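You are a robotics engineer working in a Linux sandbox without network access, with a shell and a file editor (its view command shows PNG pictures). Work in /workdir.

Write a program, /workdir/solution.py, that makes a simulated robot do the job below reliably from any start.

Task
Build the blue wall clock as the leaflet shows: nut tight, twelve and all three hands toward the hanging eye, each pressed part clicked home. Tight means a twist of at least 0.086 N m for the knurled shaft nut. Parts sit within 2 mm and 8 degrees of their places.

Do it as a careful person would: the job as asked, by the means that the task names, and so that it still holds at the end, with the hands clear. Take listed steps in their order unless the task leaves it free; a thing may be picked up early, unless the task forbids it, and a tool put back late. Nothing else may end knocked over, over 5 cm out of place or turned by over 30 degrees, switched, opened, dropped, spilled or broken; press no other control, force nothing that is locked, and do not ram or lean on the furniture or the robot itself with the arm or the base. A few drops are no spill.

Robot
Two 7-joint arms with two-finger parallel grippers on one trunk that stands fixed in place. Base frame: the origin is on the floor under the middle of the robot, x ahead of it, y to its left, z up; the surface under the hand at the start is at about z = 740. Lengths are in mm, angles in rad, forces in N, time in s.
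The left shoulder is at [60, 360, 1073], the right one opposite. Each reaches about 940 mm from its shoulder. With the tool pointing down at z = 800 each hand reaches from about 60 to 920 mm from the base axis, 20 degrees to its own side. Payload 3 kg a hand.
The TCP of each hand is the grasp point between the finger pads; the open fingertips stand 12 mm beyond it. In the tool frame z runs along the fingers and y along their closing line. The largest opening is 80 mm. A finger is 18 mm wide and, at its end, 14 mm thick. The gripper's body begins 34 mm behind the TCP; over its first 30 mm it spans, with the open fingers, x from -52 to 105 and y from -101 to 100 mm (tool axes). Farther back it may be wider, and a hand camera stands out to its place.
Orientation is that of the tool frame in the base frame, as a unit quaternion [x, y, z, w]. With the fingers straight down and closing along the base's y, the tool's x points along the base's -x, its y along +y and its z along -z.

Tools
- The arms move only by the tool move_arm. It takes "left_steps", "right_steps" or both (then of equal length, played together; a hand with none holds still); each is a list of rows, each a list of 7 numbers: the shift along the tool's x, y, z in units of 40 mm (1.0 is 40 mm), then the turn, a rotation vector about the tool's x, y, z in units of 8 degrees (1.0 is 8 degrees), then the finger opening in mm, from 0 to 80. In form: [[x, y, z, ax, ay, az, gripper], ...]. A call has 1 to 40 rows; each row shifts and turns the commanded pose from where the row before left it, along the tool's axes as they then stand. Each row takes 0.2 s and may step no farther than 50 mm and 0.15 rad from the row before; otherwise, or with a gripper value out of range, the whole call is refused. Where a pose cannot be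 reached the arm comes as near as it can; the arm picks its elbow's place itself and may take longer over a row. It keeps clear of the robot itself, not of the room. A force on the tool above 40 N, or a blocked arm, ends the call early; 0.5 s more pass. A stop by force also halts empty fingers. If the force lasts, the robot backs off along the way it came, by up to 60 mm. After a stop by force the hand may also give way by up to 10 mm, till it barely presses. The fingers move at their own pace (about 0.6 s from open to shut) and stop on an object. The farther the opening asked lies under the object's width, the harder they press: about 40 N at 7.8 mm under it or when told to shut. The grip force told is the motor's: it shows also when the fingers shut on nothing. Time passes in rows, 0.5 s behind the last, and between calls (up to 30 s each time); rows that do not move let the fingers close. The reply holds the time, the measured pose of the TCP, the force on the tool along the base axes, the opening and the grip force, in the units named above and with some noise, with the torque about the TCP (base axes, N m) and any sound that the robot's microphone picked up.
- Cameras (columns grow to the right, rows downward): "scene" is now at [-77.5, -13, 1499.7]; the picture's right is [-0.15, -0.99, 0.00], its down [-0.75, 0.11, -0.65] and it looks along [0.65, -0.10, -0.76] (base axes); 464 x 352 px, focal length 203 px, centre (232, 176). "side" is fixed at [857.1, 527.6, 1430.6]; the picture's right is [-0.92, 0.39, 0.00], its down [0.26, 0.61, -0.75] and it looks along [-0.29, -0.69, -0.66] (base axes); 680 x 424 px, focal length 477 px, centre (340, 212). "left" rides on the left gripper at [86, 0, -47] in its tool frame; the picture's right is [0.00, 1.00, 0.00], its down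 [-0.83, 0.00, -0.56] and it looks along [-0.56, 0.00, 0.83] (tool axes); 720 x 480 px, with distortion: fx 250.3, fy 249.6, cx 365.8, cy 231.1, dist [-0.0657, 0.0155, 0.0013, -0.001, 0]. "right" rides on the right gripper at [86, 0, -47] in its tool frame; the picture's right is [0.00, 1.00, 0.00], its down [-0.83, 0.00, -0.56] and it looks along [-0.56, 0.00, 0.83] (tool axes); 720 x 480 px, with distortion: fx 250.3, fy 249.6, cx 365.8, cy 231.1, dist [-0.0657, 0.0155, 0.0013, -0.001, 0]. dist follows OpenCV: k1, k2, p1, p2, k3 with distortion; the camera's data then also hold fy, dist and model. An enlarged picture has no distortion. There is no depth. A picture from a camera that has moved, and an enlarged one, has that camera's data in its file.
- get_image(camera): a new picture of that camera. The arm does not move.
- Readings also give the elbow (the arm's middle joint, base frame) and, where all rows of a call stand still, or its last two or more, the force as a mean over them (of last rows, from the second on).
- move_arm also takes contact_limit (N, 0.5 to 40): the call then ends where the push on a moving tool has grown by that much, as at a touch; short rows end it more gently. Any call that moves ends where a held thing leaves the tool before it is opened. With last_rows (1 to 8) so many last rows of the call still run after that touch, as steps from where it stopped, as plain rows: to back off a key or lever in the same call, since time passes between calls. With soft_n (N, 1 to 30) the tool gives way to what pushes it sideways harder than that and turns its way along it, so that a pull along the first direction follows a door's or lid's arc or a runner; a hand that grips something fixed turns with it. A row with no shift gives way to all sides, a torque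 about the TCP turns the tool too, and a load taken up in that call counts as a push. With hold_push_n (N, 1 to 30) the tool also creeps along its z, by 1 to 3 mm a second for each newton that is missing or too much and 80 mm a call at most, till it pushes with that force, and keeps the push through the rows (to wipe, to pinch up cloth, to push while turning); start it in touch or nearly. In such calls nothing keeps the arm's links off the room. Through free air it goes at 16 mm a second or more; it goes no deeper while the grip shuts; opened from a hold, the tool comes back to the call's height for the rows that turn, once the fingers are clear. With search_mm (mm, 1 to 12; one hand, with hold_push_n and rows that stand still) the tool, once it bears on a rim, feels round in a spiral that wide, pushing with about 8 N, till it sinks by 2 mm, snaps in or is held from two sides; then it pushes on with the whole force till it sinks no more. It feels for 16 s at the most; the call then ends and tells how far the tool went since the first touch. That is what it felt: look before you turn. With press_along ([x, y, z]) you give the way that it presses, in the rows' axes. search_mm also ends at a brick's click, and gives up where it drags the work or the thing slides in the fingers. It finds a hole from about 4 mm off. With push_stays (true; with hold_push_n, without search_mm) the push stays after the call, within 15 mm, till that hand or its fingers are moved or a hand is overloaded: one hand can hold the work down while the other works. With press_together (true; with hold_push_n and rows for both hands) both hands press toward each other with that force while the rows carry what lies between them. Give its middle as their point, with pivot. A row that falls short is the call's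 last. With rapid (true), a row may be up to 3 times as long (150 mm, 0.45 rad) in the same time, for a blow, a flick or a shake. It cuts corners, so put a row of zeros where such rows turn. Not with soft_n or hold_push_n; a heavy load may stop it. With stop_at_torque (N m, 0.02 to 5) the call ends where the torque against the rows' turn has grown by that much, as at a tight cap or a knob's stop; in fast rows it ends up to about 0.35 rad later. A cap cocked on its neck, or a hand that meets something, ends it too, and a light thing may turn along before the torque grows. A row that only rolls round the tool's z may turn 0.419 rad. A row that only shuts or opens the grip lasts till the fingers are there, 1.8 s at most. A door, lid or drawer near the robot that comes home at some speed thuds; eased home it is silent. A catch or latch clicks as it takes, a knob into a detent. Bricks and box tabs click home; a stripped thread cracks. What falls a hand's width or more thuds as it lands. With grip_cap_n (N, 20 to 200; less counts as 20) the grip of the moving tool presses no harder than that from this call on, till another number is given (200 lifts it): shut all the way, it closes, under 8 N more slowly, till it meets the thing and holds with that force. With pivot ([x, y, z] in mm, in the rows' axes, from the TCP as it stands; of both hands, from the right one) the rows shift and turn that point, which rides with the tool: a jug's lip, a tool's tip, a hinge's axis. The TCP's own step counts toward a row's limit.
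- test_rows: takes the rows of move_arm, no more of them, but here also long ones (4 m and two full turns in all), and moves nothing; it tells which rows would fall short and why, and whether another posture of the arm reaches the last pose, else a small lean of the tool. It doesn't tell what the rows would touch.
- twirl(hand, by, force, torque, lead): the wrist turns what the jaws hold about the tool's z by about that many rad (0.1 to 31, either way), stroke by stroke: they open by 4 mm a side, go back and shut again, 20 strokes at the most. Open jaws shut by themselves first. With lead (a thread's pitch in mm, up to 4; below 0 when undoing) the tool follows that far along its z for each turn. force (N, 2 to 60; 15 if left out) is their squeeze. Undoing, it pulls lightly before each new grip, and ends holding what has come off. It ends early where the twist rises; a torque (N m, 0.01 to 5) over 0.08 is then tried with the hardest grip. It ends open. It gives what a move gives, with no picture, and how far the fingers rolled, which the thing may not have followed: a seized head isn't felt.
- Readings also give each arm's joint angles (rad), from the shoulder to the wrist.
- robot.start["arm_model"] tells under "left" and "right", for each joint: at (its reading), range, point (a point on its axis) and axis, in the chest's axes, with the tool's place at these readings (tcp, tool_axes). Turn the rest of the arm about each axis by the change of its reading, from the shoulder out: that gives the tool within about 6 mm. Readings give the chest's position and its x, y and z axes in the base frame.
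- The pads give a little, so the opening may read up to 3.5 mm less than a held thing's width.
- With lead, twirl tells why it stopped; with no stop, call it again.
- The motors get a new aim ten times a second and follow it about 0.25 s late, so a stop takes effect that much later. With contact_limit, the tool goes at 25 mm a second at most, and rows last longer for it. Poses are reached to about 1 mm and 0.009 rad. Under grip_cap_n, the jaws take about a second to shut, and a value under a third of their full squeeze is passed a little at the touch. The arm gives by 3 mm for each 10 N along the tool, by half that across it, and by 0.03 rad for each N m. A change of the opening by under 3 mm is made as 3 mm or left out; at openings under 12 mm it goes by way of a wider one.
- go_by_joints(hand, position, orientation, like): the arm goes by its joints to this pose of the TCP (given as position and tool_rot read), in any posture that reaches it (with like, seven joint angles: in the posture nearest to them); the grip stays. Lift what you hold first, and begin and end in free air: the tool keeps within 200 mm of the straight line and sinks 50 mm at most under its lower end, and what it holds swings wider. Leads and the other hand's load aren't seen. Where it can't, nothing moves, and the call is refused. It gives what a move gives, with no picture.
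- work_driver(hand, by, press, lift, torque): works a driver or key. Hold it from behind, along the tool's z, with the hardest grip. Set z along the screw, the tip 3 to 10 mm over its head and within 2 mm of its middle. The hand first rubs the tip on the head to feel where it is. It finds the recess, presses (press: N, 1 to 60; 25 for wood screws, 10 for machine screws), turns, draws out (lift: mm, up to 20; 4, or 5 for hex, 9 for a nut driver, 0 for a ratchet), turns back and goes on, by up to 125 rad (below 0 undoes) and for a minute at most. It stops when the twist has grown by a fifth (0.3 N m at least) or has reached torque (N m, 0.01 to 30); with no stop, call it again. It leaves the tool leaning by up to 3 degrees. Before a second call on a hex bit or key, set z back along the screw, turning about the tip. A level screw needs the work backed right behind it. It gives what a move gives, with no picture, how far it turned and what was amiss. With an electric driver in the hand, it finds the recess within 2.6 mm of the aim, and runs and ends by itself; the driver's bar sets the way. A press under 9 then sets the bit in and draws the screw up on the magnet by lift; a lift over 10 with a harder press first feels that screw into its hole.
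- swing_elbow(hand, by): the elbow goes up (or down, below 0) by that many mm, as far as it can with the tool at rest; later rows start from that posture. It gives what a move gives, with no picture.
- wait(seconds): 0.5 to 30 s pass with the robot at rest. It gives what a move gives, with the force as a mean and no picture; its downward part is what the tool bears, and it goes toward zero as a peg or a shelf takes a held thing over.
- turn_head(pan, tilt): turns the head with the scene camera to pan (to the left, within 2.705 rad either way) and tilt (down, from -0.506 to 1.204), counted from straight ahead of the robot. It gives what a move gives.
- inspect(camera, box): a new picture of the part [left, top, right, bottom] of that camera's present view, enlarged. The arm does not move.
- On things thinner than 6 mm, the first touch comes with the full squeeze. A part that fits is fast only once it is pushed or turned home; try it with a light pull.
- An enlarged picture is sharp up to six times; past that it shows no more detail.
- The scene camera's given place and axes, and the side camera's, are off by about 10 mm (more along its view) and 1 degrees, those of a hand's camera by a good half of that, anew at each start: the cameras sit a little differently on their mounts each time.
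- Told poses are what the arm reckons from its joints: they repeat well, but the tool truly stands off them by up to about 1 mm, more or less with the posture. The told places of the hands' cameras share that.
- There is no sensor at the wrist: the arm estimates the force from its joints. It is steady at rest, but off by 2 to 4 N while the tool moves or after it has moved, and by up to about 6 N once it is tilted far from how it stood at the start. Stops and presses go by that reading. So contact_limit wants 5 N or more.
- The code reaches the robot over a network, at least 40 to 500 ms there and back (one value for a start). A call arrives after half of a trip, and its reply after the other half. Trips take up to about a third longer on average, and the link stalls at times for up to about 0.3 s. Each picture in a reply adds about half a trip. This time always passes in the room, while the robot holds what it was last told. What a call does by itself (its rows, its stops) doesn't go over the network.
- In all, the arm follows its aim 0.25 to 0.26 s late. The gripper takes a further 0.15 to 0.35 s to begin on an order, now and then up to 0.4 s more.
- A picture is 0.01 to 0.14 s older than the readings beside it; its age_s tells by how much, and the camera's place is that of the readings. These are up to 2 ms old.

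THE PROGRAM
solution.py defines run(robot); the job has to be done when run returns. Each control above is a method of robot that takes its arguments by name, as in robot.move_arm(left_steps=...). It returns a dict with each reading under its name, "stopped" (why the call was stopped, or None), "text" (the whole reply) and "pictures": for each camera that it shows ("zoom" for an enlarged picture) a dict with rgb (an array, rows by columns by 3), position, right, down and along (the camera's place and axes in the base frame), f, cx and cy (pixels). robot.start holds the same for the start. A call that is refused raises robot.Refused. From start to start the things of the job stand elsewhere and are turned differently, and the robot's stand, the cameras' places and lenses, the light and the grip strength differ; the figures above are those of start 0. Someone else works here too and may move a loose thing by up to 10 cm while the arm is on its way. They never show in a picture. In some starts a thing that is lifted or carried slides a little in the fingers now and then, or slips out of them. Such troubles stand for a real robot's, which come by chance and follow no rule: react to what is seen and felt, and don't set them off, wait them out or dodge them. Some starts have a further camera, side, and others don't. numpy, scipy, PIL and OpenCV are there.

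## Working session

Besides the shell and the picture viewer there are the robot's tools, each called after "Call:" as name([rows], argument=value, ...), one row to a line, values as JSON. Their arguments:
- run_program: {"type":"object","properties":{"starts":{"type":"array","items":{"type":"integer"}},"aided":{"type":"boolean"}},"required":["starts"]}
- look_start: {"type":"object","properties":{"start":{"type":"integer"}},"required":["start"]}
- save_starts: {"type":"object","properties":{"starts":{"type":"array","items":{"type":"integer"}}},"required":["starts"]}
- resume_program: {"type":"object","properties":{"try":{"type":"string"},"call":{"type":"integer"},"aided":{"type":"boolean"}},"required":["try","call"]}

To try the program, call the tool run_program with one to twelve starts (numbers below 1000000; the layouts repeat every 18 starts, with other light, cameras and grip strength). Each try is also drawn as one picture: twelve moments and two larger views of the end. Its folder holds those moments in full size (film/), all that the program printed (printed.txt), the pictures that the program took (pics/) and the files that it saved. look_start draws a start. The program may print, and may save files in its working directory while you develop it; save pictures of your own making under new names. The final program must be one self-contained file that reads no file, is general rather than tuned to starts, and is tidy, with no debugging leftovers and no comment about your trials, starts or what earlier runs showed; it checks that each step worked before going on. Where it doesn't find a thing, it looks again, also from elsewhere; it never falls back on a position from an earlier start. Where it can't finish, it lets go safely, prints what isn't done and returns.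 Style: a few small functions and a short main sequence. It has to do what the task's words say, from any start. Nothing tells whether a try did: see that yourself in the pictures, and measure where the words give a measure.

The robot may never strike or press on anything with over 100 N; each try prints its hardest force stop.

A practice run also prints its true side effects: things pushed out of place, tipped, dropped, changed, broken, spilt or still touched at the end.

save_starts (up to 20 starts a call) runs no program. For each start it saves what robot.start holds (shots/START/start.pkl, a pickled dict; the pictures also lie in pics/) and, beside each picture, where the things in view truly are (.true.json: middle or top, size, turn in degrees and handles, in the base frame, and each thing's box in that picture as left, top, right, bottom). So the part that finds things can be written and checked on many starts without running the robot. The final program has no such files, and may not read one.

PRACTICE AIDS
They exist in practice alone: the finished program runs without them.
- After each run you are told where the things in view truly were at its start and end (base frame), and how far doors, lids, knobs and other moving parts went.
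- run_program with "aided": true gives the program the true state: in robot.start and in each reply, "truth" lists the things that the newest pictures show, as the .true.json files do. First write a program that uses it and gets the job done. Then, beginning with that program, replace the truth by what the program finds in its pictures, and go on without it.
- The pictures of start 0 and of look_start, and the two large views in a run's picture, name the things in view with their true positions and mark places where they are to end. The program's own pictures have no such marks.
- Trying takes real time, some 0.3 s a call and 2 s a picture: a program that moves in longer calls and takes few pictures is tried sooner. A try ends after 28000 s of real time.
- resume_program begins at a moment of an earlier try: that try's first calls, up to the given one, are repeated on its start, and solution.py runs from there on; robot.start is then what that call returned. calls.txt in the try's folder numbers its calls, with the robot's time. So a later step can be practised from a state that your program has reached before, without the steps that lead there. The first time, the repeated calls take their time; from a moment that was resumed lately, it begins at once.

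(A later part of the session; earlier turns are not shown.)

```bash
cd /workdir && cat src/a_geom.py src/b_vision.py src/b_where.py
```

```text
"""Builds the blue wall clock as its leaflet shows.

Each part is found roughly by its colour and then exactly by fitting a model of its edges to an
enlarged picture of a hand camera. The same fit on the fingers tells how that camera is mounted.
Lengths are in mm, angles in degrees, poses are 4 x 4 matrices. A part's own frame has z up and
y toward twelve o'clock.
"""
import collections
import contextlib
import dataclasses
import itertools
import math
import re

import cv2
import numpy as np
from scipy import ndimage
from scipy.spatial.distance import cdist
from scipy.spatial.transform import Rotation


class Trouble(Exception):
    """A step did not work."""


class Missing(Trouble):
    """A part is not where it was."""


class Stuck(Exception):
    """The job cannot go on."""


# ---------------------------------------------------------------- poses

def pose(x=0.0, y=0.0, z=0.0, yaw=0.0, pitch=0.0, roll=0.0):
    m = np.eye(4)
    m[:3, :3] = Rotation.from_euler('ZYX', [yaw, pitch, roll], degrees=True).as_matrix()
    m[:3, 3] = x, y, z
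    return m


inv = np.linalg.inv
norm = np.linalg.norm


def carry(m, points):
    return np.asarray(points, float) @ m[:3, :3].T + m[:3, 3]


def wrap(angle, period=360.0):
    return (angle + period / 2) % period - period / 2


def around(limit, pitch):
    return np.arange(-round(limit / pitch), round(limit / pitch) + 1) * pitch


def yaw_of(m):
    return math.degrees(math.atan2(-m[0, 1], m[1, 1]))


def lean_of(m):
    """How far a part leans from upright."""
    return math.degrees(math.acos(np.clip(m[2, 2], -1, 1)))


def slant_of(tool):
    """How far the fingers are from pointing down."""
    return 180 - lean_of(tool)


def angle_between(a, b):
    return math.degrees(Rotation.from_matrix(a[:3, :3].T @ b[:3, :3]).magnitude())


def level(m):
    return pose(*m[:3, 3], yaw_of(m))


def unrolled(m):
    return pose(*m[:3, 3], math.degrees(math.atan2(m[1, 0], m[0, 0])), -math.degrees(math.asin(m[2, 0])))


def raised(m, dz):
    return pose(z=dz) @ m


def leans(*angles):
    """Turns that lean a thing by these angles, in eight directions."""
    return [pose(yaw=way) @ pose(pitch=angle) @ pose(yaw=-way) for angle in angles for way in range(0, 360, 45)]


def tool_down(point, yaw):
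    """The tool pose at a point with the fingers down; at yaw 0 its camera looks ahead."""
    return pose(*point, yaw, 180)


def upright(tool, point):
    """The tool turned about a point till its fingers point down."""
    turned = tool_down((0, 0, 0), yaw_of(tool))
    return pose(*point - carry(turned, carry(inv(tool), point))) @ turned


def back(tool, distance):
    return tool @ pose(z=-distance)


# ---------------------------------------------------------------- edge models and their fit
# A model is an array with a row for each point of an edge: place, tangent, and the colour that
# the left of the tangent has more of than the right (ANY: unknown).

ANY = (0.0, 0.0, 0.0)
LIGHT = (0.58, 0.58, 0.58)
DARK = (-0.58, -0.58, -0.58)
PALE = (0.2, 0.5, 0.85)
RED = (0.75, -0.45, -0.45)
GREEN = (-0.7, 0.7, 0.0)
GOLD = (0.7, 0.45, -0.55)


def line(a, b, colour=ANY, gap=1.0):
    a, b = np.array(a, float), np.array(b, float)
    n = max(2, round(norm(b - a) / gap))
    places = a + np.outer(np.linspace(0.12, 0.88, n), b - a)
    return np.c_[places, np.tile([*(b - a) / norm(b - a), *colour], (n, 1))]


def outline(corners, z, colour=ANY, gap=1.0):
    """A level polygon, its corners counter-clockwise; the colour is that of its inside."""
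    pairs = zip(corners, [*corners[1:], corners[0]])
    return np.vstack([line((*a, z), (*b, z), colour, gap) for a, b in pairs])


def circle(radius, z, colour=ANY, n=40, at=(0, 0), middle=0.0, span=360.0):
    """A level circle, or an arc about the direction middle; the colour is that of its inside."""
    a = np.radians(middle + span * ((np.arange(n) + 0.5) / n - 0.5))
    c, s = np.cos(a), np.sin(a)
    return np.c_[at[0] + radius * c, at[1] + radius * s, np.full(n, z), -s, c, np.zeros(n),
                 np.tile(colour, (n, 1))]


def bearing(eye, at=(0, 0)):
    return math.degrees(math.atan2(eye[1] - at[1], eye[0] - at[0]))


def disc(radius, bottom, top, eye, colour, n=16):
    """The outline of an upright cylinder as seen from the eye."""
    return np.vstack([circle(radius, top, colour, n, middle=bearing(eye) + 180, span=165),
                      circle(radius, bottom, colour, n, middle=bearing(eye), span=165)])


def mirrored(edges):
    """The edges and their image across the y axis."""
    return np.vstack([edges, edges * [-1, 1, 1, 1, -1, -1, 1, 1, 1]])


def placed(m, edges):
    return np.c_[carry(m, edges[:, :3]), edges[:, 3:6] @ m[:3, :3].T, edges[:, 6:]]


class View:
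    """A picture without distortion, taken from the hand at a pose of the tool."""

    def __init__(self, picture, tool, mount, opening=None):
        self.rgb = cv2.GaussianBlur(picture['rgb'].astype(np.float32), (0, 0), 0.7)
        self.f = picture['f']
        self.centre = np.array([picture['cx'], picture['cy']]) - 0.5
        self.camera = tool @ mount
        self.eye = self.camera[:3, 3]
        self.tool, self.opening = tool, opening

    def pixels(self, points):
        q = (np.asarray(points, float) - self.eye) @ self.camera[:3, :3]
        return self.centre + self.f * q[..., :2] / np.maximum(q[..., 2:], 1.0)

    def scale(self, point):
        """Pixels to the mm at a point."""
        return self.f / max(20.0, (point - self.eye) @ self.camera[:3, 2])

    def shows(self, uv, margin=3):
        size = np.array(self.rgb.shape[1::-1])
        return ((uv > margin) & (uv < size - 1 - margin)).all(-1)

    def clear(self, points):
        """Which of the points the hand and its fingers do not hide."""
        if self.opening is None:
            return np.ones(len(points), bool)
        eye, points = carry(inv(self.tool), self.eye), carry(inv(self.tool), points)
        hidden = points[:, 2] - eye[2] < 0.25 * (eye[0] - points[:, 0])
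        for x in (9, 3, -3, -9):
            share = (x - eye[0]) / np.minimum(points[:, 0] - eye[0], -1e-3)
            _, y, z = (eye + share[:, None] * (points - eye)).T
            beside = np.abs(y) - self.opening / 2
            inner, outer = np.where(z < -7, 9, -0.4), 15.5 + (-6 - z).clip(0) * 0.8
            hidden |= (share < 1.01) & (z < 12.5) & (beside > inner) & (beside < outer)
        return ~hidden

    def sample(self, uv, image=None):
        flat = uv.reshape(len(uv), -1, 2).astype(np.float32)
        image = self.rgb if image is None else image
        values = cv2.remap(image, flat, None, cv2.INTER_LINEAR, borderMode=cv2.BORDER_REPLICATE)
        return values.reshape(*uv.shape[:-1], -1)

    def edges(self, model, m):
        """The edges of a model at a pose that the picture can show."""
        edges = placed(m, model(carry(inv(m), self.eye)))
        seen = self.clear(edges[:, :3]) & self.shows(self.pixels(edges[:, :3]))
        return edges[seen] if seen.mean() > 0.1 else edges

    def project(self, edges):
        """Pixels of the edge points, and the unit normals to the left of their tangents."""
        uv = self.pixels(edges[..., :3])
        along = self.pixels(edges[..., :3] + 0.05 * edges[..., 3:6]) - uv
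        along /= norm(along, axis=-1, keepdims=True) + 1e-9
        return uv, along[..., ::-1] * [1, -1]

    def edge_offsets(self, edges, reach):
        """For each edge point: pixels to the picture's edge along its normal, and its strength."""
        uv, normal = self.project(edges)
        steps = np.arange(-math.ceil(reach) - 2, math.ceil(reach) + 3)
        across = uv[:, None] + steps[:, None] * normal[:, None]
        along = normal[:, None, ::-1] * [1, -1]
        profile = sum(self.sample(across + k * along) for k in (-2, 0, 2)) / 3
        rise = contrast(profile[:, 2:] - profile[:, :-2], edges[:, None, 6:])
        before, peak, after = rise[:, :-2], rise[:, 1:-1], rise[:, 2:]
        merit = np.sqrt(peak.clip(0)) * np.exp(-0.7 * (steps[2:-2] / reach) ** 2)
        pick = np.arange(len(uv)), (merit * (peak >= before) * (peak >= after)).argmax(1)
        before, peak, after = before[pick], peak[pick], after[pick]
        fraction = 0.5 * (after - before) / np.maximum(2 * peak - before - after, 1e-3)
        strength = ((peak - 3) / 7).clip(0, 1) * (peak >= before) * (peak >= after) * self.shows(uv)
        return steps[2:-2][pick[1]] + fraction.clip(-1, 1), strength, uv, normal

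    def scan(self, model, poses, step):
        """How well a model's edges lie on the picture's at each of many poses, a step apart."""
        blur = max(1.0, 0.45 * step * self.scale(poses[len(poses) // 2][:3, 3]))
        soft = cv2.GaussianBlur(self.rgb, (0, 0), blur) * blur * 2.5
        dv, du = np.gradient(soft, axis=(0, 1))
        scores = []
        for _, group in itertools.groupby(poses, key=lambda m: m[:3, :3].round(3).tobytes()):
            group = np.array(list(group))
            middle = group[len(group) // 2]
            edges = self.edges(model, middle)
            share = len(edges) / len(model(carry(inv(middle), self.eye)))
            edges = edges[::1 + len(edges) // 160]
            normal = self.project(edges)[1]
            uv = self.pixels(edges[:, :3] + (group[:, None, :3, 3] - middle[:3, 3]))
            rise = contrast(self.sample(uv, du) * normal[:, :1] + self.sample(uv, dv) * normal[:, 1:], edges[:, 6:])
            scores.append(share * (rise / (np.abs(rise) + 25) * self.shows(uv)).mean(1))
        return np.concatenate(scores)


def contrast(change, colour):
    return np.where(colour.any(-1), (change * colour).sum(-1), 0.8 * norm(change, axis=-1))


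def fit(sights, start, slack, reach=2.0):
    """Moves a pose till the models lie on the edges of their views; sights are (view, model).

    A model is a function of the camera's place in the part's frame. slack is how far the pose
    may be expected to move: x, y, z, and the turns about these. Returns the pose and the share
    of the edge points that the pictures bear out.
    """
    m, moved = start.copy(), np.zeros(6)
    prior = np.diag(1 / (np.r_[slack[:3], np.radians(slack[3:])] + 1e-5) ** 2)
    for shrink in (1, 1, 0.6, 0.6, 0.35, 0.35, 0.2, 0, 0, 0):
        rows, errors, weights, agree = [], [], [], []
        for view, model in sights:
            edges = view.edges(model, m)
            scale = view.scale(edges[:, :3].mean(0))
            width = max(3.0, reach * shrink * scale)
            offset, strength, uv, normal = view.edge_offsets(edges, width)
            slope = np.stack([((view.pixels(edges[:, :3] + d) - uv) * normal).sum(1) * 100
                              for d in np.eye(3) / 100], 1)
            rows.append(np.c_[slope, np.cross(edges[:, :3] - m[:3, 3], slope)])
            errors.append(offset)
            weights.append(strength / (1 + (offset / (0.33 * width)) ** 2) ** 2 / (0.33 * width) ** 2)
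            agree.append((strength > 0.3) & (np.abs(offset) < max(1.3, 0.12 * scale)))
        rows, errors, weights = np.vstack(rows), np.concatenate(errors), np.concatenate(weights)
        step = np.linalg.solve(rows.T * weights @ rows + prior, rows.T * weights @ errors - prior @ moved)
        moved += step
        m[:3, 3] += step[:3]
        m[:3, :3] = Rotation.from_rotvec(step[3:]).as_matrix() @ m[:3, :3]
    return m, np.concatenate(agree).mean()


def meet(eyes, points):
    """Where the lines of sight from some eyes through some points meet."""
    across = [np.eye(3) - np.outer(ray, ray) / (ray @ ray) for ray in np.subtract(points, eyes)]
    return np.linalg.solve(sum(across), sum(a @ eye for a, eye in zip(across, eyes)))


def locate(sights, guess, within, slack, turns=(np.eye(4),), step=1.0, patience=0):
    """Searches so many mm along x, y and z around a guess, with these turns, and fits the best.

    As long as no fit is good, up to patience more turns are fitted.
    """
    shifts = np.array(list(itertools.product(*(around(limit, step) for limit in within))))
    poses = np.repeat([guess @ turn for turn in turns], len(shifts), 0)
    poses[:, :3, 3] += np.tile(shifts, (len(turns), 1))
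    scores = sum(view.scan(model, poses, step) for view, model in sights)
    tried = []
    for m in poses[np.argsort(-scores)[:200]]:
        if all(norm(m[:3, 3] - t[:3, 3]) > 2.1 * step or norm(m[:3, :3] - t[:3, :3]) > 0.3 for t in tried):
            tried.append(m)
    found = [fit(sights, m, slack, 1.5 * step) for m in tried[:4]]
    each = scores.reshape(len(turns), -1).argmax(1) + np.arange(0, len(poses), len(shifts))
    for m in poses[each[np.argsort(-scores[each])[:patience]]]:
        if max(agree for _, agree in found) < 0.75:
            found.append(fit(sights, m, slack, 1.5 * step))
    return max(found, key=lambda pair: pair[1])


# ---------------------------------------------------------------- colour patches and their search
# A tint is log(red / green), log(blue / green) and the log of the brightness over the mat's.

BROWN = [(0.4, -0.28, -0.4), (0.39, -0.32, -0.05)]
BLUE = [(-0.24, 0.61, -0.07)]
BLACK = [(0.05, -0.06, -0.65), (0.05, -0.06, -0.35)]
LEAF = [(-0.5, -0.4, 0.1)]
SCARLET = [(1.2, -0.18, 0.05), (0.9, -0.22, 0.05), (0.6, -0.15, 0.4)]
WHITE = [(0.05, -0.09, 0.95)]
BRASS = [(0.24, -0.8, 0.55), (0.05, -0.65, 0.9), (0.25, -1.1, 0.4)]
SHINY = BRASS + [(0.27, -0.8, 0.1), (0.35, -0.95, -0.35), (0.02, -0.35, 1.05)]

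Patch = collections.namedtuple('Patch', 'tints radius hole start end', defaults=(0, (0, 0), None))


def patch_weights(patch, points):
    """A patch is what lies within its radius of a point or line; it counts against its surroundings."""
    way = np.subtract(patch.end or patch.start, patch.start)
    share = ((points - patch.start) @ way / max(way @ way, 1e-9)).clip(0, 1)
    distance = norm(points - patch.start - share[..., None] * way, axis=-1)
    inside = (distance >= patch.hole) & (distance <= patch.radius)
    around = (distance > patch.radius + 2) & (distance < patch.radius * 1.2 + 7) | (distance < patch.hole - 2)
    return inside / inside.sum() - around / around.sum()


def likely_poses(view, part, centre, radius):
    """Where a part's patches match the picture, within a radius of a centre and at its height: (score, pose)."""
    pitch = 1.0 if radius < 200 else 1.5
    grid = lambda half: np.dstack(np.meshgrid(*[around(half, pitch)] * 2))
    floor, window = grid(radius) + centre[:2], grid(part.size + 15)
    uv = view.pixels(np.dstack([floor, np.full(floor.shape[:2], centre[2] + part.top)]))
    logs, shown = np.log(view.sample(uv) + 6), view.shows(uv)
    grey = shown & (np.ptp(logs, axis=-1) < 0.2) & (floor[..., 0] > centre[0])
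    usual = np.percentile(logs[grey], 40) if grey.any() else logs.mean()
    tints = np.dstack([logs[..., 0] - logs[..., 1], logs[..., 2] - logs[..., 1], logs.mean(-1) - usual])
    alike = lambda tint: np.exp(-(((tints - tint) / (0.2, 0.25, 0.45)) ** 2).sum(-1)) * shown
    turns = np.arange(0, 360, 10 if len(part.patches) > 1 else 360)
    scores = 1.0
    for patch in part.patches:
        likeness = np.max([alike(tint) for tint in patch.tints], 0).astype(np.float32)
        kernels = [patch_weights(patch, window @ pose(yaw=turn)[:2, :2]) for turn in turns]
        matches = np.array([cv2.filter2D(likeness, -1, kernel) for kernel in kernels])
        scores = scores * (matches.clip(0) + 0.03) ** (1 / len(part.patches))
    best = scores.max(0)
    peaks = np.argwhere((best == ndimage.maximum_filter(best, 21)) & (best > 0.13))
    return [(best[i, j], pose(*floor[i, j], centre[2], turns[scores[:, i, j].argmax()])) for i, j in peaks]
```

```bash
cd /workdir && cat src/c_models.py src/z_debug.py y8.py; cat lg.sh at.sh f.sh mx.sh mk.sh
```

```text
# ---------------------------------------------------------------- the things' shapes

EYE = 85.5


def fingers(opening):
    """The edges of both fingers, in the tool's frame."""
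    one = placed(pose(y=opening / 2), np.vstack([
        line((8.95, 9.43, -6), (8.75, 9.5, 9.6), DARK), line((9.2, 14.18, -6), (8.7, 14.3, 9.6), LIGHT, 2),
        line((6.9, 9, 10.83), (5.85, 0.5, 11.38), DARK), line((-8.7, 8.03, -6.37), (9, 8.03, -6.37), DARK, 1.2),
        line((-8.7, 0, -5.86), (-8.7, 8, -6.06), DARK), line((8.3, 23.58, -18), (9.8, 15.18, -6), DARK, 2)]))
    return lambda eye: np.vstack([one, one * [1, -1, 1, -1, 1, -1, 1, 1, 1]])


def block(left, right, front, back, bottom, top, eye, colour, gap):
    """The outline of an upright box: the foot of each side that faces the eye, else its top."""
    corners = [(left, front), (right, front), (right, back), (left, back), (left, front)]
    faces = eye[1] < front, eye[0] > right, eye[1] > back, eye[0] < left
    return np.vstack([line((*a, bottom if seen else top), (*b, bottom if seen else top), colour, gap)
                      for a, b, seen in zip(corners, corners[1:], faces)])


def behind_wall(edges, eye, radius, top):
    """Leaves out the edges that a round wall hides."""
    share = ((top - edges[:, 2:3]) / (eye[2] - edges[:, 2:3])).clip(0, 1)
    return edges[norm(edges[:, :2] + share * (eye[:2] - edges[:, :2]), axis=1) < radius - 0.5]


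def case_outside(eye):
    return np.vstack([circle(67.9, 23, ANY, 30, middle=bearing(eye) + 180, span=200),
                      circle(10.9, 21.5, GOLD, 20, (0, EYE), 90, 240)])


def case_edges(eye):
    ribs = [(-31.6, -28.6, -27, 27), (28.6, 31.6, -27, 27), (-27, 27, -31.6, -28.6), (-27, -9, 28.6, 31.6),
            (9, 27, 28.6, 31.6)]
    inside = np.vstack([mirrored(circle(2.13, 22, DARK, 8, (38.1, 38.15))),
                        *(block(*rib, 5.7, 11.9, eye, LIGHT, 5) for rib in ribs)])
    return np.vstack([case_outside(eye), circle(62.2, 23, DARK, 40), behind_wall(inside, eye, 62.2, 23)])


def movement_edges(eye):
    arm = [(3.98, 0.91), (0.91, 0.91), (0.91, 3.98)]
    plus = [(20.83 + x * c - y * s, -3.81 + x * s + y * c) for c, s in ((1, 0), (0, 1), (-1, 0), (0, -1))
            for x, y in arm]
    return np.vstack([
        outline(plus, 17.5, LIGHT), outline([(-24.48, -4.49), (-18.61, -4.49), (-18.61, -1.69), (-24.48, -1.69)], 17.5, LIGHT, 0.7),
        line((-7, 16.68, 17.5), (-1, 16.68, 17.5), LIGHT), line((1, 16.68, 17.5), (7, 16.68, 17.5), LIGHT),
        line((-2.46, 20, 17.5), (-2.46, 26, 17.5), LIGHT), line((-4.44, 24, 17.5), (-4.44, 20, 17.5), LIGHT),
        circle(4, 17.5, GOLD, 10, middle=bearing(eye), span=160),
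        outline([(-27.8, -10.85), (27.8, -10.85), (27.8, 27.8), (-27.8, 27.8)], 17.5, ANY, 6)])


def battery_edges(eye):
    """Its x axis runs toward the yellow plus end."""
    near = math.atan2(eye[2], eye[1])
    half = math.acos(min(1.0, 7.1 / math.hypot(eye[1], eye[2])))
    side = lambda x, a: (x, 7.1 * math.cos(near + a), 7.1 * math.sin(near + a))
    ring = lambda x, colour, seen=True: placed(pose(x, yaw=90, roll=90), circle(
        6.95, 0, colour, 16, middle=math.degrees(near) + (0 if seen else 180), span=120))
    sleeves = (-24, 8.9, GREEN), (8.9, 23, GOLD)
    flanks = [line(side(b, -half), side(a, -half), colour, 2) for a, b, colour in sleeves]
    flanks += [line(side(a, half), side(b, half), colour, 2) for a, b, colour in sleeves]
    return np.vstack([*flanks, ring(8.9, (0.9, 0.4, -0.1)), ring(-25, ANY, eye[0] > -25), ring(23.8, ANY, eye[0] < 23.8)])


def rubber_edges(eye):
    return np.vstack([disc(10.9, 0, 1.7, eye, RED), circle(4.55, 1.7, tuple(-np.array(RED)), 10, middle=bearing(eye), span=140)])


def brass_edges(eye):
    return np.vstack([disc(9.85, 0, 1.2, eye, ANY), circle(4.6, 1.2, ANY, 10, middle=bearing(eye), span=140)])


def nut_edges(eye):
    return np.vstack([circle(8.6, 5.5, ANY, 16, middle=bearing(eye) + 180, span=150), circle(4.3, 5.5, ANY, 20)])


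def dial_edges(eye):
    """Its origin lies in the face."""
    tick = outline([(-1.08, 49.33), (1.08, 49.33), (1.08, 57.13), (-1.08, 57.13)], 0, LIGHT, 2)
    ring = np.vstack([circle(5.15, 0, LIGHT, 8, (0, 51.08), -90, 220), circle(1.8, 0, DARK, 6, (0, 51.08))])
    marks = [placed(pose(yaw=30 * hour), tick if hour % 3 else ring) for hour in range(12)]
    for x, y in ((18.7, 32), (-2.8, 37), (-21.5, 32.3), (-15.7, 32.3), (-35, 18.7)):
        marks += [line((x + 0.8, y - 2.5, 0), (x + 0.8, y + 2.5, 0), LIGHT, 1.2),
                  line((x - 0.8, y + 1.5, 0), (x - 0.8, y - 2.5, 0), LIGHT, 1.2)]
    return np.vstack([behind_wall(np.vstack(marks), eye, 63.7, 20.25), circle(62.1, 20.25, DARK, 24),
                      circle(63.7, 20.25, ANY, 12, middle=bearing(eye) + 180, span=160)])


def stud_edges(eye):
    """Its origin lies in the middle of its head."""
    radii, heights = (0.8, 1.73, 1.73, 5.5, 5.5, 4.3), (-8.05, -7.1, -2.82, -2.8, 1.62, 2.85)
    edges = np.vstack([circle(r, z, ANY, round(4 + 4 * r)) for r, z in zip(radii, heights)])
    if norm(eye[:2]) > 0.3 * abs(eye[2]):
        flanks = np.vstack([line((radii[k], 0, heights[k]), (radii[k], 0, heights[k + 1])) for k in (1, 3)])
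        edges = np.vstack([edges, placed(pose(yaw=bearing(eye) + 90), mirrored(flanks))])
    rays = edges[:, None, :3] + np.outer(np.arange(0.5, 12, 0.5), eye / norm(eye))
    hidden = norm(rays[..., :2], axis=-1) < np.interp(rays[..., 2], heights, radii, 0, 0) - 0.05
    return edges[~hidden.any(1)]


def hand_edges(radius, height, bore, blade, colour):
    """A hand with its origin 1.4 mm over its hub's foot; blade is the right half of its outline."""
    def edges(eye):
        above = eye[2] > 0
        inside = np.multiply(colour, 1 if above else -1)
        far, near, face = (-1.4, height - 1.4, -0.6) if above else (height - 1.4, -1.4, -1.4)
        half = np.vstack([line((*a, face), (*b, face), inside, 3) for a, b in zip(blade, blade[1:])])
        return np.vstack([disc(radius, far, near, eye, inside), circle(bore, near, ANY, 12 if bore else 0), mirrored(half)])

    return edges


short_edges = hand_edges(6.05, 2.75, 2.8, [(2.82, 9), (4.08, 25.1), (0, 35.1)], PALE)
long_edges = hand_edges(5.34, 2.8, 1.92, [(2.08, 9), (3.14, 37.5), (0, 52.6)], PALE)
sweep_edges = hand_edges(4.35, 3.5, 0, [(0.74, 9), (1.14, 38.2), (0, 56.8)], RED)


def bezel_edges(eye):
    lugs = np.vstack([block(a, b, -3.5, 3.5, 1.5, 13.8, eye, GOLD, 2) for a, b in ((-82.7, -68), (68, 82.7))])
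    return np.vstack([circle(67.6, 12.5, GOLD, 48), circle(59.46, 13, tuple(-np.array(GOLD)), 48),
                      lugs[np.abs(lugs[:, 0]) > 69]])


# ---- development only
import pickle, time, traceback, sys
_LOG = open('log.txt', 'w'); _N = [0]; _SEEN = []
def say(*a):
    print(*[np.round(x, 2) if isinstance(x, (np.ndarray, float)) else x for x in a], file=_LOG, flush=True)
_print = print
def print(*a, **k):
    _print(*a, **k)
    if 'file' not in k: say('!!', *a)
import warnings; warnings.filterwarnings('ignore', 'Gimbal')
def ps(m):
    r = Rotation.from_matrix(m[:3, :3]).as_euler('ZYX', degrees=True)
    if abs(r[2]) > 90: r = Rotation.from_matrix((m @ pose(pitch=180))[:3, :3]).as_euler('ZYX', degrees=True)
    return '[%.2f %.2f %.2f | %.1f %.1f %.1f]' % (*m[:3, 3], *r)
class Spy:
    def __init__(self, robot): self._r = robot; self.start = robot.start; self.Refused = robot.Refused; self.truth = {}
    def __getattr__(self, name):
        def call(**kw):
            rep = getattr(self._r, name)(**kw); _N[0] += 1; self.last = rep; self.kw = kw
            if name == 'inspect':
                self.zoom = _N[0]
                h = re.findall('heard.*', rep['text'])
                if h: say('  inspect', h)
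            return rep
        return call
_read = Arm.read
def _r(self, reply):
    _read(self, reply)
    if reply is not self.robot.start:
        extra = [l for l in reply['text'].split('\n') if l and not re.match(r'(time|left_|right_|chest|head |left joints|right joints|truth|stops so far)', l)]
        opts = ' '.join(f'{k[:7]}={v}' for k, v in self.robot.kw.items() if not k.endswith('steps'))
        say(f"  #{_N[0]} t{reply['time']:.1f} {self.side[0]}", ps(self.tool), 'w%.1f/%.0f' % (self.width, self.opening), 'g%.0f' % reply[self.side + '_gripper_force'], 'F', *self.force.round(1), 'Mz', reply[self.side + '_moment'][2], 'Q' + ','.join('%.1f' % q for q in reply[self.side + '_joint angles']), opts, '|', ' | '.join(extra)[:300])
    return reply
Arm.read = _r
_vinit = View.__init__
def _vi(self, picture, tool, mount, opening=None):
    _vinit(self, picture, tool, mount, opening); self.meta = dict(call=_N[0], tool=tool.copy(), mount=mount, opening=opening, f=picture['f'], cx=picture['cx'], cy=picture['cy']); _LAST[0] = self
_LAST = [None]
View.__init__ = _vi
def _note(kind, name, view, m, agree, **kw):
    _SEEN.append(dict(view.meta, kind=kind, name=name, m=m, agree=agree, **kw)); pickle.dump(_SEEN, open('seen.pkl', 'wb'))
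_see = see
def see(arm, part, guess, within, *a, **k):
    t0 = time.time(); m, agree, sight = _see(arm, part, guess, within, *a, **k)
    who = sys._getframe(1).f_code.co_name
    if who == 'spot': who = sys._getframe(2).f_code.co_name
    say(f'see#{_N[0]} {who} {part.name}', ps(m), 'q%.2f' % agree, 'moved', ps(inv(guess) @ m), '%.1fs' % (time.time() - t0))
    _note(who, part.name, sight[0], m, agree, guess=guess); return m, agree, sight
_sih = see_in_hand
def see_in_hand(arm, part):
    g0 = arm.grasp; _sih(arm, part); v = _LAST[0]
    q = fit([(v, part.edges)], arm.grasp, (.01,) * 3 + (0,) * 3, .1)[1]
    say(f'hand#{_N[0]} {part.name}', ps(pose(pitch=180) @ arm.grasp), 'q%.2f' % q, 'was', ps(pose(pitch=180) @ g0), 'free', fit([(v, part.edges)], arm.grasp, (3, 3, 3, 0, 0, 0), 1)[0][:3, 3]); _note('hand', part.name, v, arm.grasp, q, guess=g0)
_lp = likely_poses
def likely_poses(view, part, centre, radius):
    out = _lp(view, part, centre, radius); _note('wide', part.name, view, np.eye(4), 0, centre=centre, radius=radius)
    say(f'likely#{_N[0]} {part.name} r{radius}', [(round(float(s), 2), int(m[0, 3]), int(m[1, 3])) for s, m in sorted(out, key=lambda p: -p[0])[:6]]); return out
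_cal = Arm.calibrate
def _c(self):
    ok = _cal(self); say('cal', self.side, ok, ps(inv(CAMERA) @ self.mount)); return ok
Arm.calibrate = _c
_B = [None]
def _state(bench):
    return dict(call=_N[0], arm=bench.arm.side, built=[p.name for p in bench.built], parts={p.name: (p.pose, p.source, p.home, p.inside, p.doubt, p.stand, p.sounds, p.astray) for p in bench.parts},
                arms={a.side: dict(mount=a.mount, opening=a.opening, lens={k: v for k, v in a.lens.items() if k != 'rgb'}, grasp=a.grasp, held_width=a.held_width, hold=a.hold and a.hold.__dict__ | dict(then=None)) for a in bench.arms})
_STATES = {}
def _wrap(name):
    f = globals()[name]
    def g(bench, *a, **k):
        _B[0] = bench; tag = f"{name} {getattr(a[0], 'name', '')}"
        say(f'==== #{_N[0]}', tag, 'clock', ps(bench.case.pose))
        _STATES[_N[0], tag] = _state(bench); pickle.dump(_STATES, open('states.pkl', 'wb'))
        out = f(bench, *a, **k)
        if name == 'recover' and 'truth' in bench.arm.robot.last: say('   truth', [(t['name'], t['centre'], t['yaw'], t['tilt']) for t in bench.arm.robot.last['truth'] if t['name'].split()[-1] == a[0].name.split()[0 if 'stud' in a[0].name else -1] or a[0].name in t['name']])
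        if name == 'fasten': say('   sounds', a[0].name, a[0].sounds)
        if name == 'height_in_seat': say('   check z %.2f' % out)
        if name == 'grab': say('   grabbed', ps(a[0].pose), 'cost %.0f' % a[1].cost, a[1].arm.side)
        return out
    globals()[name] = g
for _n in 'build_in grab draw_nearer insert push_home screw_down fasten height_in_seat recover hand_over draw_out'.split(): _wrap(_n)
def _off(name):
    f = getattr(Arm, name)
    def g(self, *a, **k):
        out = f(self, *a, **k); b = _B[0]
        if b and len(b.built) < 15 and (name != 'stay' or 'search_mm' in k):
            p = b.parts[len(b.built)]
            if self.grasp is not None:
                d = inv(b.seat(p)) @ self.tool @ self.grasp
                if norm(d[:3, 3]) < 40: say(f'   off after {name}', ps(d))
            elif name != 'settle':
                d = inv(b.seat(p)) @ self.tool @ pose(z=TIP)
                if norm(d[:3, 3]) < 40: say(f'   tips after {name}', ps(d))
        return out
    setattr(Arm, name, g)
for _n in 'settle lower stay press'.split(): _off(_n)
def restore(robot, run_dir, call):
    S = [s for (c, tag), s in pickle.load(open(f'/workdir/runs/{run_dir}/states.pkl', 'rb')).items() if c == call][0]
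    _N[0] = call; rep = robot.wait(seconds=.5)
    robot.start = dict(rep, pictures={k: a['lens'] for k, a in S['arms'].items()})
    bench = Bench(robot)
    for a in bench.arms:
        a.__dict__.update(S['arms'][a.side])
        if a.side == S['arm']: bench.arm = a
    for p in bench.parts: p.pose, p.source, p.home, p.inside, p.doubt, p.stand, p.sounds, p.astray = S['parts'][p.name]
    for p in bench.parts: p.view = View(dict(rgb=np.zeros((9, 9, 3)), f=1, cx=1, cy=1), np.eye(4), np.eye(4))
    bench.built = [p for p in bench.parts if p.name in S['built']]; _B[0] = bench
    return bench
_run = run
def run(robot):
    try: main(Spy(robot))
    except BaseException: say(traceback.format_exc()); raise
main = _run

import random
TRUE = {'stud':'hour stud','short':'short clock hand','long':'long clock hand','sweep':'sweep hand', 'nut': 'knurled shaft nut', 'brass': 'brass shaft washer', 'rubber': 'rubber shaft washer', 'battery': 'clock battery', 'bezel': 'glazed clock bezel'}
DROP = [None]
_play = Arm.play
def play(self, rows, **options):
    if DROP[0] is not None and self.grasp is not None and sys._getframe(3).f_code.co_name == 'travel' and (sys._getframe(4).f_code.co_name == 'bring_over' or DROP[0] < .9):
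        k = min(len(rows) - 1, int(len(rows) * DROP[0])); DROP[0] = None; say('INJECT drop at row', k, 'of', len(rows))
        rows = [[*map(float, row), self.opening if i < k else min(80., self.width + 8)] for i, row in enumerate(rows[:k + 3])]
        self.read(self.robot.move_arm(**{f'{self.side}_steps': rows}, **options)); self.opening = rows[-1][-1]
        raise Missing('injected')
    return _play(self, rows, **options)
Arm.play = play

def main(robot):
    rnd = random.Random(int(robot.start['pictures']['scene']['rgb'].sum())); early = rnd.random() < .3; inner = build_in; count = [0]
    def injected(bench, part):
        k = bench.parts.index(part); p = (.6 if early else .08) if k < 7 else (.25 if early else .4 if k < 11 else .7)
        how = min(.99, rnd.uniform(.25, 1.05)) if rnd.random() < p and count[0] < 6 else None
        if how and part.name == 'brass washer': how = .99
        try:
            if how is not None: say('TRIAL', part.name, how); count[0] += 1
            DROP[0] = how
            inner(bench, part)
        except (Stuck, Trouble) as e:
            if how is None or k < 7: raise
            print('GAVE UP', part.name, e); bench.arm.release(); part.inside = True; bench.built.append(part)
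    globals()['build_in'] = injected
    _run(robot)
#!/bin/bash
# lg.sh RUN FROMCALL TOCALL
awk -v a=$2 -v b=${3:-99999} '{ if (match($0,/#[0-9]+/)) n=substr($0,RSTART+1,RLENGTH-1)+0; if (n>=a && n<=b) print }' runs/${1/_/_start}/log.txt | sed -E 's/ Mz [-0-9.]*//; '"${Q:+#}"'s/ Q[-0-9.,]*//
 s/stopped in row ([0-9]+) \((left|right) hand\): the force on the tool changed by as much as was asked; the commanded pose is now the measured one/TOUCH/; s/; the commanded pose is now the measured one//; s/ moved \[/ d[/; s/ [0-9.]+s$//; s/ +\| *$//; s/([0-9]\.[0-9])0 /\1 /g; s/ t[0-9.]+ / /; s/ -?0\.[0-4] -?0\.[0-4]\]/]/g' | cut -c1-${W:-200}
#!/bin/bash
# at.sh RUN PATTERN FROM TO [nth]: log around a pattern's call number
n=$(awk -v p="$2" -v k=${5:-1} '{ if (match($0,/#[0-9]+/)) n=substr($0,RSTART+1,RLENGTH-1)+0; if (index($0,p) && ++c==k) {print n; exit} }' runs/${1/_/_start}/log.txt)
./lg.sh $1 $((n+$3)) $((n+$4)) | sed -E 's/ free \[.*//; s/stopped in row ([0-9]+) \((left|right) hand\): the force on the tool changed.*/TOUCH/; s/ clock \[.*//'
#!/bin/bash
# f.sh RUN PATTERN FROM TO [nth]: like at.sh without the plain moves
W=${W:-170} ./at.sh "$@" | grep -v "^  #.*w[0-9.]*/[0-9]* g[0-9]* F [-0-9. ]*\(seconds=0.[56]\)\?$" | grep -v "^   off after settle\|^==== #[0-9]* \(height_in\|fasten\)" | sed -E "s/np.float64//g; s/ grip_ca=[0-9.]*//; s/ hand=(left|right) positio.*/ UNWIND/; s/'hour stud', //g; s/\.0([,\)\]])/\1/g"
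#!/bin/bash
cd /workdir; cat src/[a-f]_*.py src/z_debug.py "$@" > solution.py; python3 -m py_compile solution.py
#!/bin/bash
cat "$@" > /workdir/solution.py
```

```bash
cd /workdir && grep -n "^!!\|TRIAL\|INJECT\|draw_out\|truth \|==== #[0-9]* build_in" runs/024_start198/log.txt | sed -E "s/np.float64//g; s/ clock \[/ [/" | cut -c1-200 | sed -n 1,120p
```

```text
66:==== #69 build_in movement [738.70 -12.27 740.61 | -105.5 0.0 0.0]
75:!! movement: it is not where it was
84:   truth [('quartz clock movement', [500.0, -41.0, 759.0], 22.0, 0)]
142:==== #126 build_in battery [737.36 -13.15 740.38 | -105.8 0.0 -0.0]
199:==== #168 build_in rubber washer [737.47 -13.27 740.39 | -105.8 -0.0 -0.0]
232:==== #191 build_in dial [737.34 -13.12 739.99 | -105.8 -0.0 -0.0]
273:==== #221 build_in brass washer [741.02 -10.84 740.10 | -105.0 -0.0 -0.0]
307:==== #245 build_in nut [740.97 -11.30 740.65 | -105.6 -0.0 0.0]
475:==== #400 build_in stud at 12 [743.26 -9.55 739.79 | -107.1 -0.0 -0.0]
544:TRIAL stud at 3 0.99
545:==== #451 build_in stud at 3 [703.61 -40.35 740.37 | -107.6 0.0 -0.0]
561:INJECT drop at row 7 of 8
563:!! stud at 3: injected
569:   truth [('hour stud', [554.0, -120.0, 761.0], -79.0, 0), ('hour stud', [687.0, -87.0, 769.0], -11.0, 41), ('hour stud', [562.0, -164.0, 761.0], -79.0, 0), ('hour stud', [752.0, -55.0, 766.0], -1
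578:!! stud at 3: it is not seen in its seat
591:==== #484 draw_out stud at 3 [703.56 -39.81 740.02 | -107.7 0.0 -0.0]
607:   truth [('hour stud', [554.0, -120.0, 761.0], -79.0, 0), ('hour stud', [692.0, -86.0, 770.0], 5.0, 49), ('hour stud', [562.0, -164.0, 761.0], -79.0, 0), ('hour stud', [752.0, -55.0, 766.0], -111
698:!! stud at 3: it has not clicked
711:   truth [('hour stud', [554.0, -120.0, 761.0], -79.0, 0), ('hour stud', [690.0, -87.0, 767.0], -3.0, 0), ('hour stud', [562.0, -164.0, 761.0], -79.0, 0), ('hour stud', [755.0, -55.0, 767.0], -113
745:==== #608 build_in stud at 6 [707.87 -38.36 741.13 | -109.1 0.0 -0.0]
806:TRIAL stud at 9 0.35
807:==== #654 build_in stud at 9 [708.01 -38.61 741.30 | -109.4 0.0 -0.0]
825:INJECT drop at row 3 of 11
827:!! stud at 9: injected
840:   truth [('hour stud', [660.0, -20.0, 767.0], -126.0, 0), ('hour stud', [690.0, -86.0, 767.0], -3.0, 0), ('hour stud', [630.0, -83.0, 745.0], -15.0, 180), ('hour stud', [755.0, -55.0, 767.0], -11
851:!! stud at 9: the fingers do not get down beside it
864:   truth [('hour stud', [638.0, -40.0, 773.0], -146.0, 0), ('hour stud', [645.0, -112.0, 773.0], -23.0, 0), ('hour stud', [628.0, -83.0, 745.0], -10.0, 180), ('hour stud', [717.0, -105.0, 773.0], 
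868:!! stud at 9: it is not where it was
881:   truth [('hour stud', [638.0, -40.0, 773.0], -146.0, 0), ('hour stud', [645.0, -112.0, 773.0], -23.0, 0), ('hour stud', [628.0, -83.0, 745.0], -10.0, 180), ('hour stud', [717.0, -105.0, 773.0], 
885:!! stud at 9: it is not where it was
898:   truth [('hour stud', [638.0, -40.0, 773.0], -146.0, 0), ('hour stud', [645.0, -112.0, 773.0], -23.0, 0), ('hour stud', [628.0, -83.0, 745.0], -10.0, 180), ('hour stud', [717.0, -105.0, 773.0], 
903:!! stud at 9: it is not where it was
916:   truth [('hour stud', [638.0, -40.0, 773.0], -146.0, 0), ('hour stud', [645.0, -112.0, 773.0], -23.0, 0), ('hour stud', [628.0, -83.0, 745.0], -10.0, 180), ('hour stud', [717.0, -105.0, 773.0], 
921:!! stud at 9: it is not where it was
934:==== #754 draw_out stud at 9 [707.98 -38.51 741.15 | -109.4 0.0 -0.0]
947:   truth [('hour stud', [629.0, -48.0, 773.0], -150.0, 0), ('hour stud', [630.0, -120.0, 773.0], -27.0, 0), ('hour stud', [615.0, -89.0, 745.0], -18.0, 180), ('hour stud', [702.0, -119.0, 773.0], 
951:!! stud at 9: it is not where it was
964:   truth [('hour stud', [629.0, -48.0, 773.0], -150.0, 0), ('hour stud', [630.0, -120.0, 773.0], -27.0, 0), ('hour stud', [615.0, -89.0, 745.0], -18.0, 180), ('hour stud', [702.0, -119.0, 773.0], 
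979:!! stud at 9: the fingers do not get down beside it
992:==== #803 draw_out stud at 9 [665.56 -83.91 746.74 | -134.0 0.0 -0.0]
1013:   truth [('hour stud', [637.0, -18.0, 773.0], -166.0, 0), ('hour stud', [619.0, -88.0, 773.0], -43.0, 0), ('hour stud', [615.0, -89.0, 745.0], -18.0, 180), ('hour stud', [689.0, -106.0, 773.0], 
1080:TRIAL short hand 0.43
1081:==== #875 build_in short hand [663.77 -63.55 747.05 | -145.0 -0.0 -0.0]
1098:INJECT drop at row 4 of 11
1100:!! short hand: injected
1113:   truth [('short clock hand', [611.0, -148.0, 741.0], -111.0, 0), ('long clock hand', [563.0, -273.0, 760.0], -79.0, 0), ('sweep hand', [571.0, -328.0, 761.0], -79.0, 0)]
1123:!! short hand: the fingers do not get down beside it
1136:   truth [('short clock hand', [611.0, -148.0, 741.0], -111.0, 0), ('long clock hand', [563.0, -273.0, 760.0], -79.0, 0), ('sweep hand', [571.0, -328.0, 761.0], -79.0, 0)]
1146:!! short hand: the fingers do not get down beside it
1159:==== #938 draw_out short hand [665.68 -60.36 746.90 | -145.9 -0.0 -0.0]
1173:==== #951 draw_out short hand [665.68 -60.36 746.90 | -145.9 -0.0 -0.0]
1187:   truth [('short clock hand', [627.0, -150.0, 741.0], -127.0, 0), ('long clock hand', [589.0, -323.0, 760.0], -81.0, 0), ('sweep hand', [594.0, -378.0, 761.0], -81.0, 0)]
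1197:!! short hand: the fingers do not get down beside it
1210:==== #983 draw_out short hand [665.76 -60.50 746.94 | -145.9 -0.0 -0.0]
1224:==== #996 draw_out short hand [665.76 -60.50 746.94 | -145.9 -0.0 -0.0]
1238:   truth [('short clock hand', [628.0, -177.0, 741.0], -125.0, 0), ('long clock hand', [586.0, -366.0, 760.0], -82.0, 0), ('sweep hand', [590.0, -421.0, 761.0], -82.0, 0)]
1249:!! short hand: the fingers do not get down beside it
1262:   truth [('short clock hand', [628.0, -177.0, 741.0], -125.0, 0), ('long clock hand', [586.0, -366.0, 760.0], -82.0, 0), ('sweep hand', [590.0, -421.0, 761.0], -82.0, 0)]
1273:!! short hand: the fingers do not get down beside it
1286:==== #1049 draw_out short hand [672.10 -49.86 747.13 | -147.4 -0.0 -0.0]
1300:   truth [('short clock hand', [629.0, -206.0, 741.0], -126.0, 0), ('long clock hand', [581.0, -392.0, 760.0], -83.0, 0), ('sweep hand', [584.0, -447.0, 761.0], -83.0, 0)]
1313:!! short hand: the fingers do not get down beside it
1326:   truth [('short clock hand', [629.0, -206.0, 741.0], -126.0, 0), ('long clock hand', [581.0, -392.0, 760.0], -83.0, 0), ('sweep hand', [584.0, -447.0, 761.0], -83.0, 0)]
1337:!! short hand: the fingers do not get down beside it
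1350:==== #1104 draw_out short hand [672.35 -49.79 747.05 | -147.4 -0.0 -0.0]
1364:   truth [('short clock hand', [653.0, -194.0, 741.0], -127.0, 0), ('long clock hand', [581.0, -392.0, 760.0], -83.0, 0), ('sweep hand', [584.0, -447.0, 761.0], -83.0, 0)]
1382:!! short hand: the clock is not where it was
1392:   truth [('short clock hand', [653.0, -194.0, 741.0], -127.0, 0), ('long clock hand', [581.0, -392.0, 760.0], -83.0, 0), ('sweep hand', [584.0, -447.0, 761.0], -83.0, 0)]
1431:==== #1167 build_in long hand [675.93 -48.81 747.23 | -144.5 -0.0 0.0]
1437:!! long hand: it is not where it was
1450:   truth [('short clock hand', [685.0, -60.0, 782.0], -143.0, 0), ('long clock hand', [581.0, -392.0, 760.0], -83.0, 0), ('sweep hand', [584.0, -447.0, 761.0], -83.0, 0)]
1485:TRIAL sweep hand 0.39
1486:==== #1206 build_in sweep hand [676.40 -47.88 746.57 | -144.4 -0.0 0.0]
1492:!! sweep hand: it is not where it was
1505:   truth [('short clock hand', [685.0, -59.0, 782.0], -143.0, 0), ('long clock hand', [690.0, -67.0, 785.0], -144.0, 0), ('sweep hand', [584.0, -447.0, 761.0], -83.0, 0)]
1523:INJECT drop at row 5 of 14
1525:!! sweep hand: injected
1538:   truth [('short clock hand', [685.0, -59.0, 782.0], -143.0, 0), ('long clock hand', [690.0, -67.0, 785.0], -144.0, 0), ('sweep hand', [632.0, -276.0, 754.0], -108.0, 5)]
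1607:!! sweep hand: it has not clicked
1636:==== #1330 draw_out sweep hand [675.58 -46.28 746.99 | -158.5 -0.0 0.0]
1678:==== #1370 draw_out sweep hand [675.58 -46.28 746.99 | -158.5 -0.0 0.0]
1720:   truth [('short clock hand', [685.0, -53.0, 782.0], -118.0, 0), ('long clock hand', [693.0, -58.0, 785.0], -119.0, 0), ('sweep hand', [658.0, -33.0, 789.0], 47.0, 6)]
1732:!! sweep hand: it is not where it was
1766:   truth [('short clock hand', [685.0, -53.0, 782.0], -118.0, 0), ('long clock hand', [693.0, -58.0, 785.0], -119.0, 0), ('sweep hand', [658.0, -33.0, 789.0], 47.0, 6)]
1773:!! sweep hand: it is not where it was
1813:   truth [('short clock hand', [685.0, -53.0, 782.0], -118.0, 0), ('long clock hand', [693.0, -58.0, 785.0], -119.0, 0), ('sweep hand', [658.0, -33.0, 789.0], 47.0, 6)]
1819:!! sweep hand: it is not where it was
1839:   truth [('short clock hand', [685.0, -53.0, 782.0], -118.0, 0), ('long clock hand', [693.0, -58.0, 785.0], -119.0, 0), ('sweep hand', [658.0, -33.0, 789.0], 47.0, 6)]
1883:==== #1549 build_in bezel [676.65 -45.88 746.99 | -106.6 0.0 -0.0]
1945:!! The clock is built.
```

```bash
cd /workdir && W=190 ./lg.sh 024_198 654 700 | sed -E "s/np.float64//g" | cut -c1-190; python3 sh.py 400 4 024_198:682,683,688,689,692,693 2>&1 | tail -2
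```

```text
see#654 height_in_seat stud at 6 [659.87 -21.69 770.5 | 70.6] q0.95 d[-0.04 -0.03 -0.99 | 0.0]
   check z 0.66
   sounds stud at 6 ['snap']
TRIAL stud at 9 0.35
==== #654 build_in stud at 9 clock [708.01 -38.61 741.3 | -109.4]
  #655 r [723.9 1.0 880.7 | 70.8] w0.0/0 g26 F -1.8 0.2 -0.7
see#656 see_clock dial [707.98 -38.51 766.85 | -109.4] q0.84 d[-0.08 -0.06 -0.14 | -0.0]
==== #656 grab stud at 9 clock [707.98 -38.51 741.15 | -109.4]
  #657 r [621.7 -145.9 823.4 | 14.8] w21.8/22 g0 F -2.5 -1.7 0.7
see#658 sight_up stud at 9 [562.21 -163.74 764.63 | -75.0] q0.95 d[0.15 -1.97 -0.03 | 0.0]
  #659 r [557.1 -165.7 798.4 | 15.3] w21.8/22 g0 F -2.3 0.6 -1.7
see#660 sight_up stud at 9 [561.73 -163.81 764.74 | -75.0] q0.93 d[-0.06 -0.48 0.11 | -0.0]
  #661 r [558.7 -164.7 786.5 | 14.7] w21.8/22 g0 F -0.5 0.0 0.4
  #662 r [558.6 -164.7 786.5 | 14.8] w21.8/22 g0 F -0.4 -0.2 0.6
  #663 r [557.4 -164.6 786.4 | 14.8] w21.8/22 g0 F -0.7 -0.6 0.1
  #664 r [557.8 -164.0 773.2 | 14.8] w21.8/22 g0 F -1.8 0.2 0.8 contact=8
  #665 r [557.8 -164.1 773.2 | 14.8] w9.2/0 g38 F -1.6 0.6 0.6 grip_ca=200.0
  #666 r [557.8 -164.1 773.2 | 14.8] w9.2/0 g38 F -1.8 0.6 0.5
   grabbed [562.28 -163.7 764.21 | -75.0] cost 70 right
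hand#667 stud at 9 [4.4 -0.02 -8.62 | -89.8] q0.67 was [4.43 -0.72 -8.99 | -89.8] free [-4.23 -0.02  8.5 ]
  #668 r [558.1 -164.8 782.1 | 14.8] w9.2/0 g38 F -0.9 -0.2 -1.2
==== #668 insert stud at 9 clock [707.98 -38.51 741.15 | -109.4]
INJECT drop at row 3 of 11
  #669 r [649.0 -70.4 806.0 | 46.3] w17.4/0 g0 F -2.1 -0.6 -0.8
!! stud at 9: injected
==== #669 recover stud at 9 clock [707.98 -38.51 741.15 | -109.4]
  #670 r [649.0 -70.4 806.4 | 46.2] w17.4/17 g0 F -2.0 -0.8 -0.8 seconds=0.6
  #671 r [649.0 -70.4 806.3 | 46.2] w17.4/17 g0 F -2.1 -0.8 -0.9
  #672 r [649.0 -70.4 806.3 | 46.2] w23.3/23 g0 F -2.0 -0.7 -0.7
  #673 r [649.0 -69.7 841.7 | 46.2] w23.3/23 g0 F 1.0 0.2 -1.0
  #674 r [633.7 -76.4 1010.1 | 0.2 14.9 -0.4] w23.3/23 g0 F -1.9 0.3 -1.1
likely#675 stud at 9 r130 [(0.82, 627, -82), (0.78, 694, -86), (0.73, 761, -54), (0.68, 663, -20), (0.25, 782, -72)]
see#676 seek stud at 9 [631.98 -83.44 736.62 | 0.0 0.5 -0.1] q0.82 d[4.9 -1.26 -23.38 | 0.0 0.5 -0.1]
  #677 r [692.6 -84.6 797.5 | -0.3] w23.7/23 g1 F -2.0 -1.6 2.7
see#678 sight_up stud at 9 [630.57 -83.19 742.62 | 0.0 0.8 -0.1] q0.88 d[1.46 0.24 -5.99 | -0.0]
  #679 r [599.5 -82.4 815.9 | 0.2] w23.3/23 g0 F -1.8 0.1 -1.4
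see#680 sight_up stud at 9 [630.4 -83.25 743.18 | 0.1] q0.95 d[0.18 -0.06 -0.56 | -0.1 -0.7 -0.2]
   truth [('hour stud', [660.0, -20.0, 767.0], -126.0, 0), ('hour stud', [690.0, -86.0, 767.0], -3.0, 0), ('hour stud', [630.0, -83.0, 745.0], -15.0, 180), ('hour stud', [755.0, -55.0, 767.0
==== #680 grab stud at 9 clock [707.98 -38.51 741.15 | -109.4]
  #681 r [688.4 -67.2 802.5 | 15.4] w14.4/14 g0 F -2.1 -1.7 1.2
see#682 sight_up stud at 9 [630.47 -83.21 742.1 | 15.4] q0.92 d[0.03 0.04 0.92 | -0.0]
  #683 r [633.2 -87.7 790.4 | 15.1 -0.4 -0.7] w15.5/14 g4 F -1.4 -9.8 15.2
see#684 sight_up stud at 9 [630.11 -83.74 743.42 | 15.4] q0.91 d[0.5 -0.42 -1.32 | -0.0]
  #685 r [635.5 -86.5 791.7 | 14.8 -0.5 -0.6] w14.4/14 g0 F 0.8 -1.6 6.2  | stopped in row 1 (right hand): the force on the tool passed its limit at 44 N (the readings are from after the sto
  #686 r [631.9 -87.8 786.2 | 14.4 -0.6 -0.8] w14.4/14 g1 F -6.8 -10.0 25.7
  #687 r [633.6 -86.7 788.3 | 14.1 -0.7 -1.5] w14.4/14 g0 F -3.4 -1.3 9.2  | stopped in row 1 (right hand): the force on the tool passed its limit at 54 N (the readings are from after the st
  #688 r [630.7 -84.1 772.7 | 14.3 -0.7 -1.1] w14.4/14 g0 F -0.4 -0.9 3.7
  #689 r [630.4 -83.8 770.7 | 14.3 -0.8 -1.0] w14.4/14 g0 F -1.0 0.5 2.3 contact=8 | stopped in row 3 (right hand): the force on the tool changed by as much as was asked; the commanded pose 
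!! stud at 9: the fingers do not get down beside it
==== #689 recover stud at 9 clock [707.98 -38.51 741.15 | -109.4]
  #690 r [630.3 -83.8 770.7 | 14.3 -0.8 -1.0] w14.4/14 g0 F -0.9 0.4 2.1 seconds=0.6
  #691 r [630.3 -83.8 770.7 | 14.3 -0.8 -1.0] w14.4/14 g0 F -0.9 0.7 2.0
  #692 r [631.0 -83.5 771.3 | 14.3 -0.9 -0.9] w20.0/20 g0 F -1.5 0.0 3.6
  #693 r [630.3 -84.7 804.9 | 14.1 -0.8 -1.0] w20.4/20 g0 F -1.2 -0.7 -2.1
  #694 r [631.1 -82.3 1010.9 | 0.2 15.2 -0.2] w20.4/20 g0 F -2.2 -1.5 -0.8
likely#695 stud at 9 r130 [(0.76, 649, -112), (0.75, 641, -37), (0.7, 724, -105), (0.55, 760, -101)]
see#696 seek stud at 9 [644.96 -111.28 777.15 | 0.0 -0.0 0.8] q0.84 d[-4.45 1.38 17.15 | 0.0 -0.0 0.8]
  #697 r [705.7 -111.5 835.8 | -0.3] w20.4/20 g0 F -1.7 -0.9 -0.5
see#698 sight_up stud at 9 [644.83 -112.0 776.2 | -0.0] q0.89 d[-0.14 -0.73 -0.94 | -0.0 -0.0 -0.8]
  #699 r [614.8 -111.8 810.8 | 0.2] w20.4/20 g0 F -0.9 -0.4 0.1
see#700 sight_up stud at 9 [640.02 -109.41 788.94 | 40.0 42.0 -0.2] q0.35 d[-4.79 2.59 12.75 | 40.0 42.1 -0.2]
   truth [('hour stud', [638.0, -40.0, 773.0], -146.0, 0), ('hour stud', [645.0, -112.0, 773.0], -23.0, 0), ('hour stud', [628.0, -83.0, 745.0], -10.0, 180), ('hour stud', [717.0, -105.0, 77
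==== #700 grab stud at 9 clock [707.98 -38.51 741.15 | -109.4]
      ~~~~~~~~~~~~~~~~~~~~~~~~~~~~~~^^^^
IndexError: list index out of range
```

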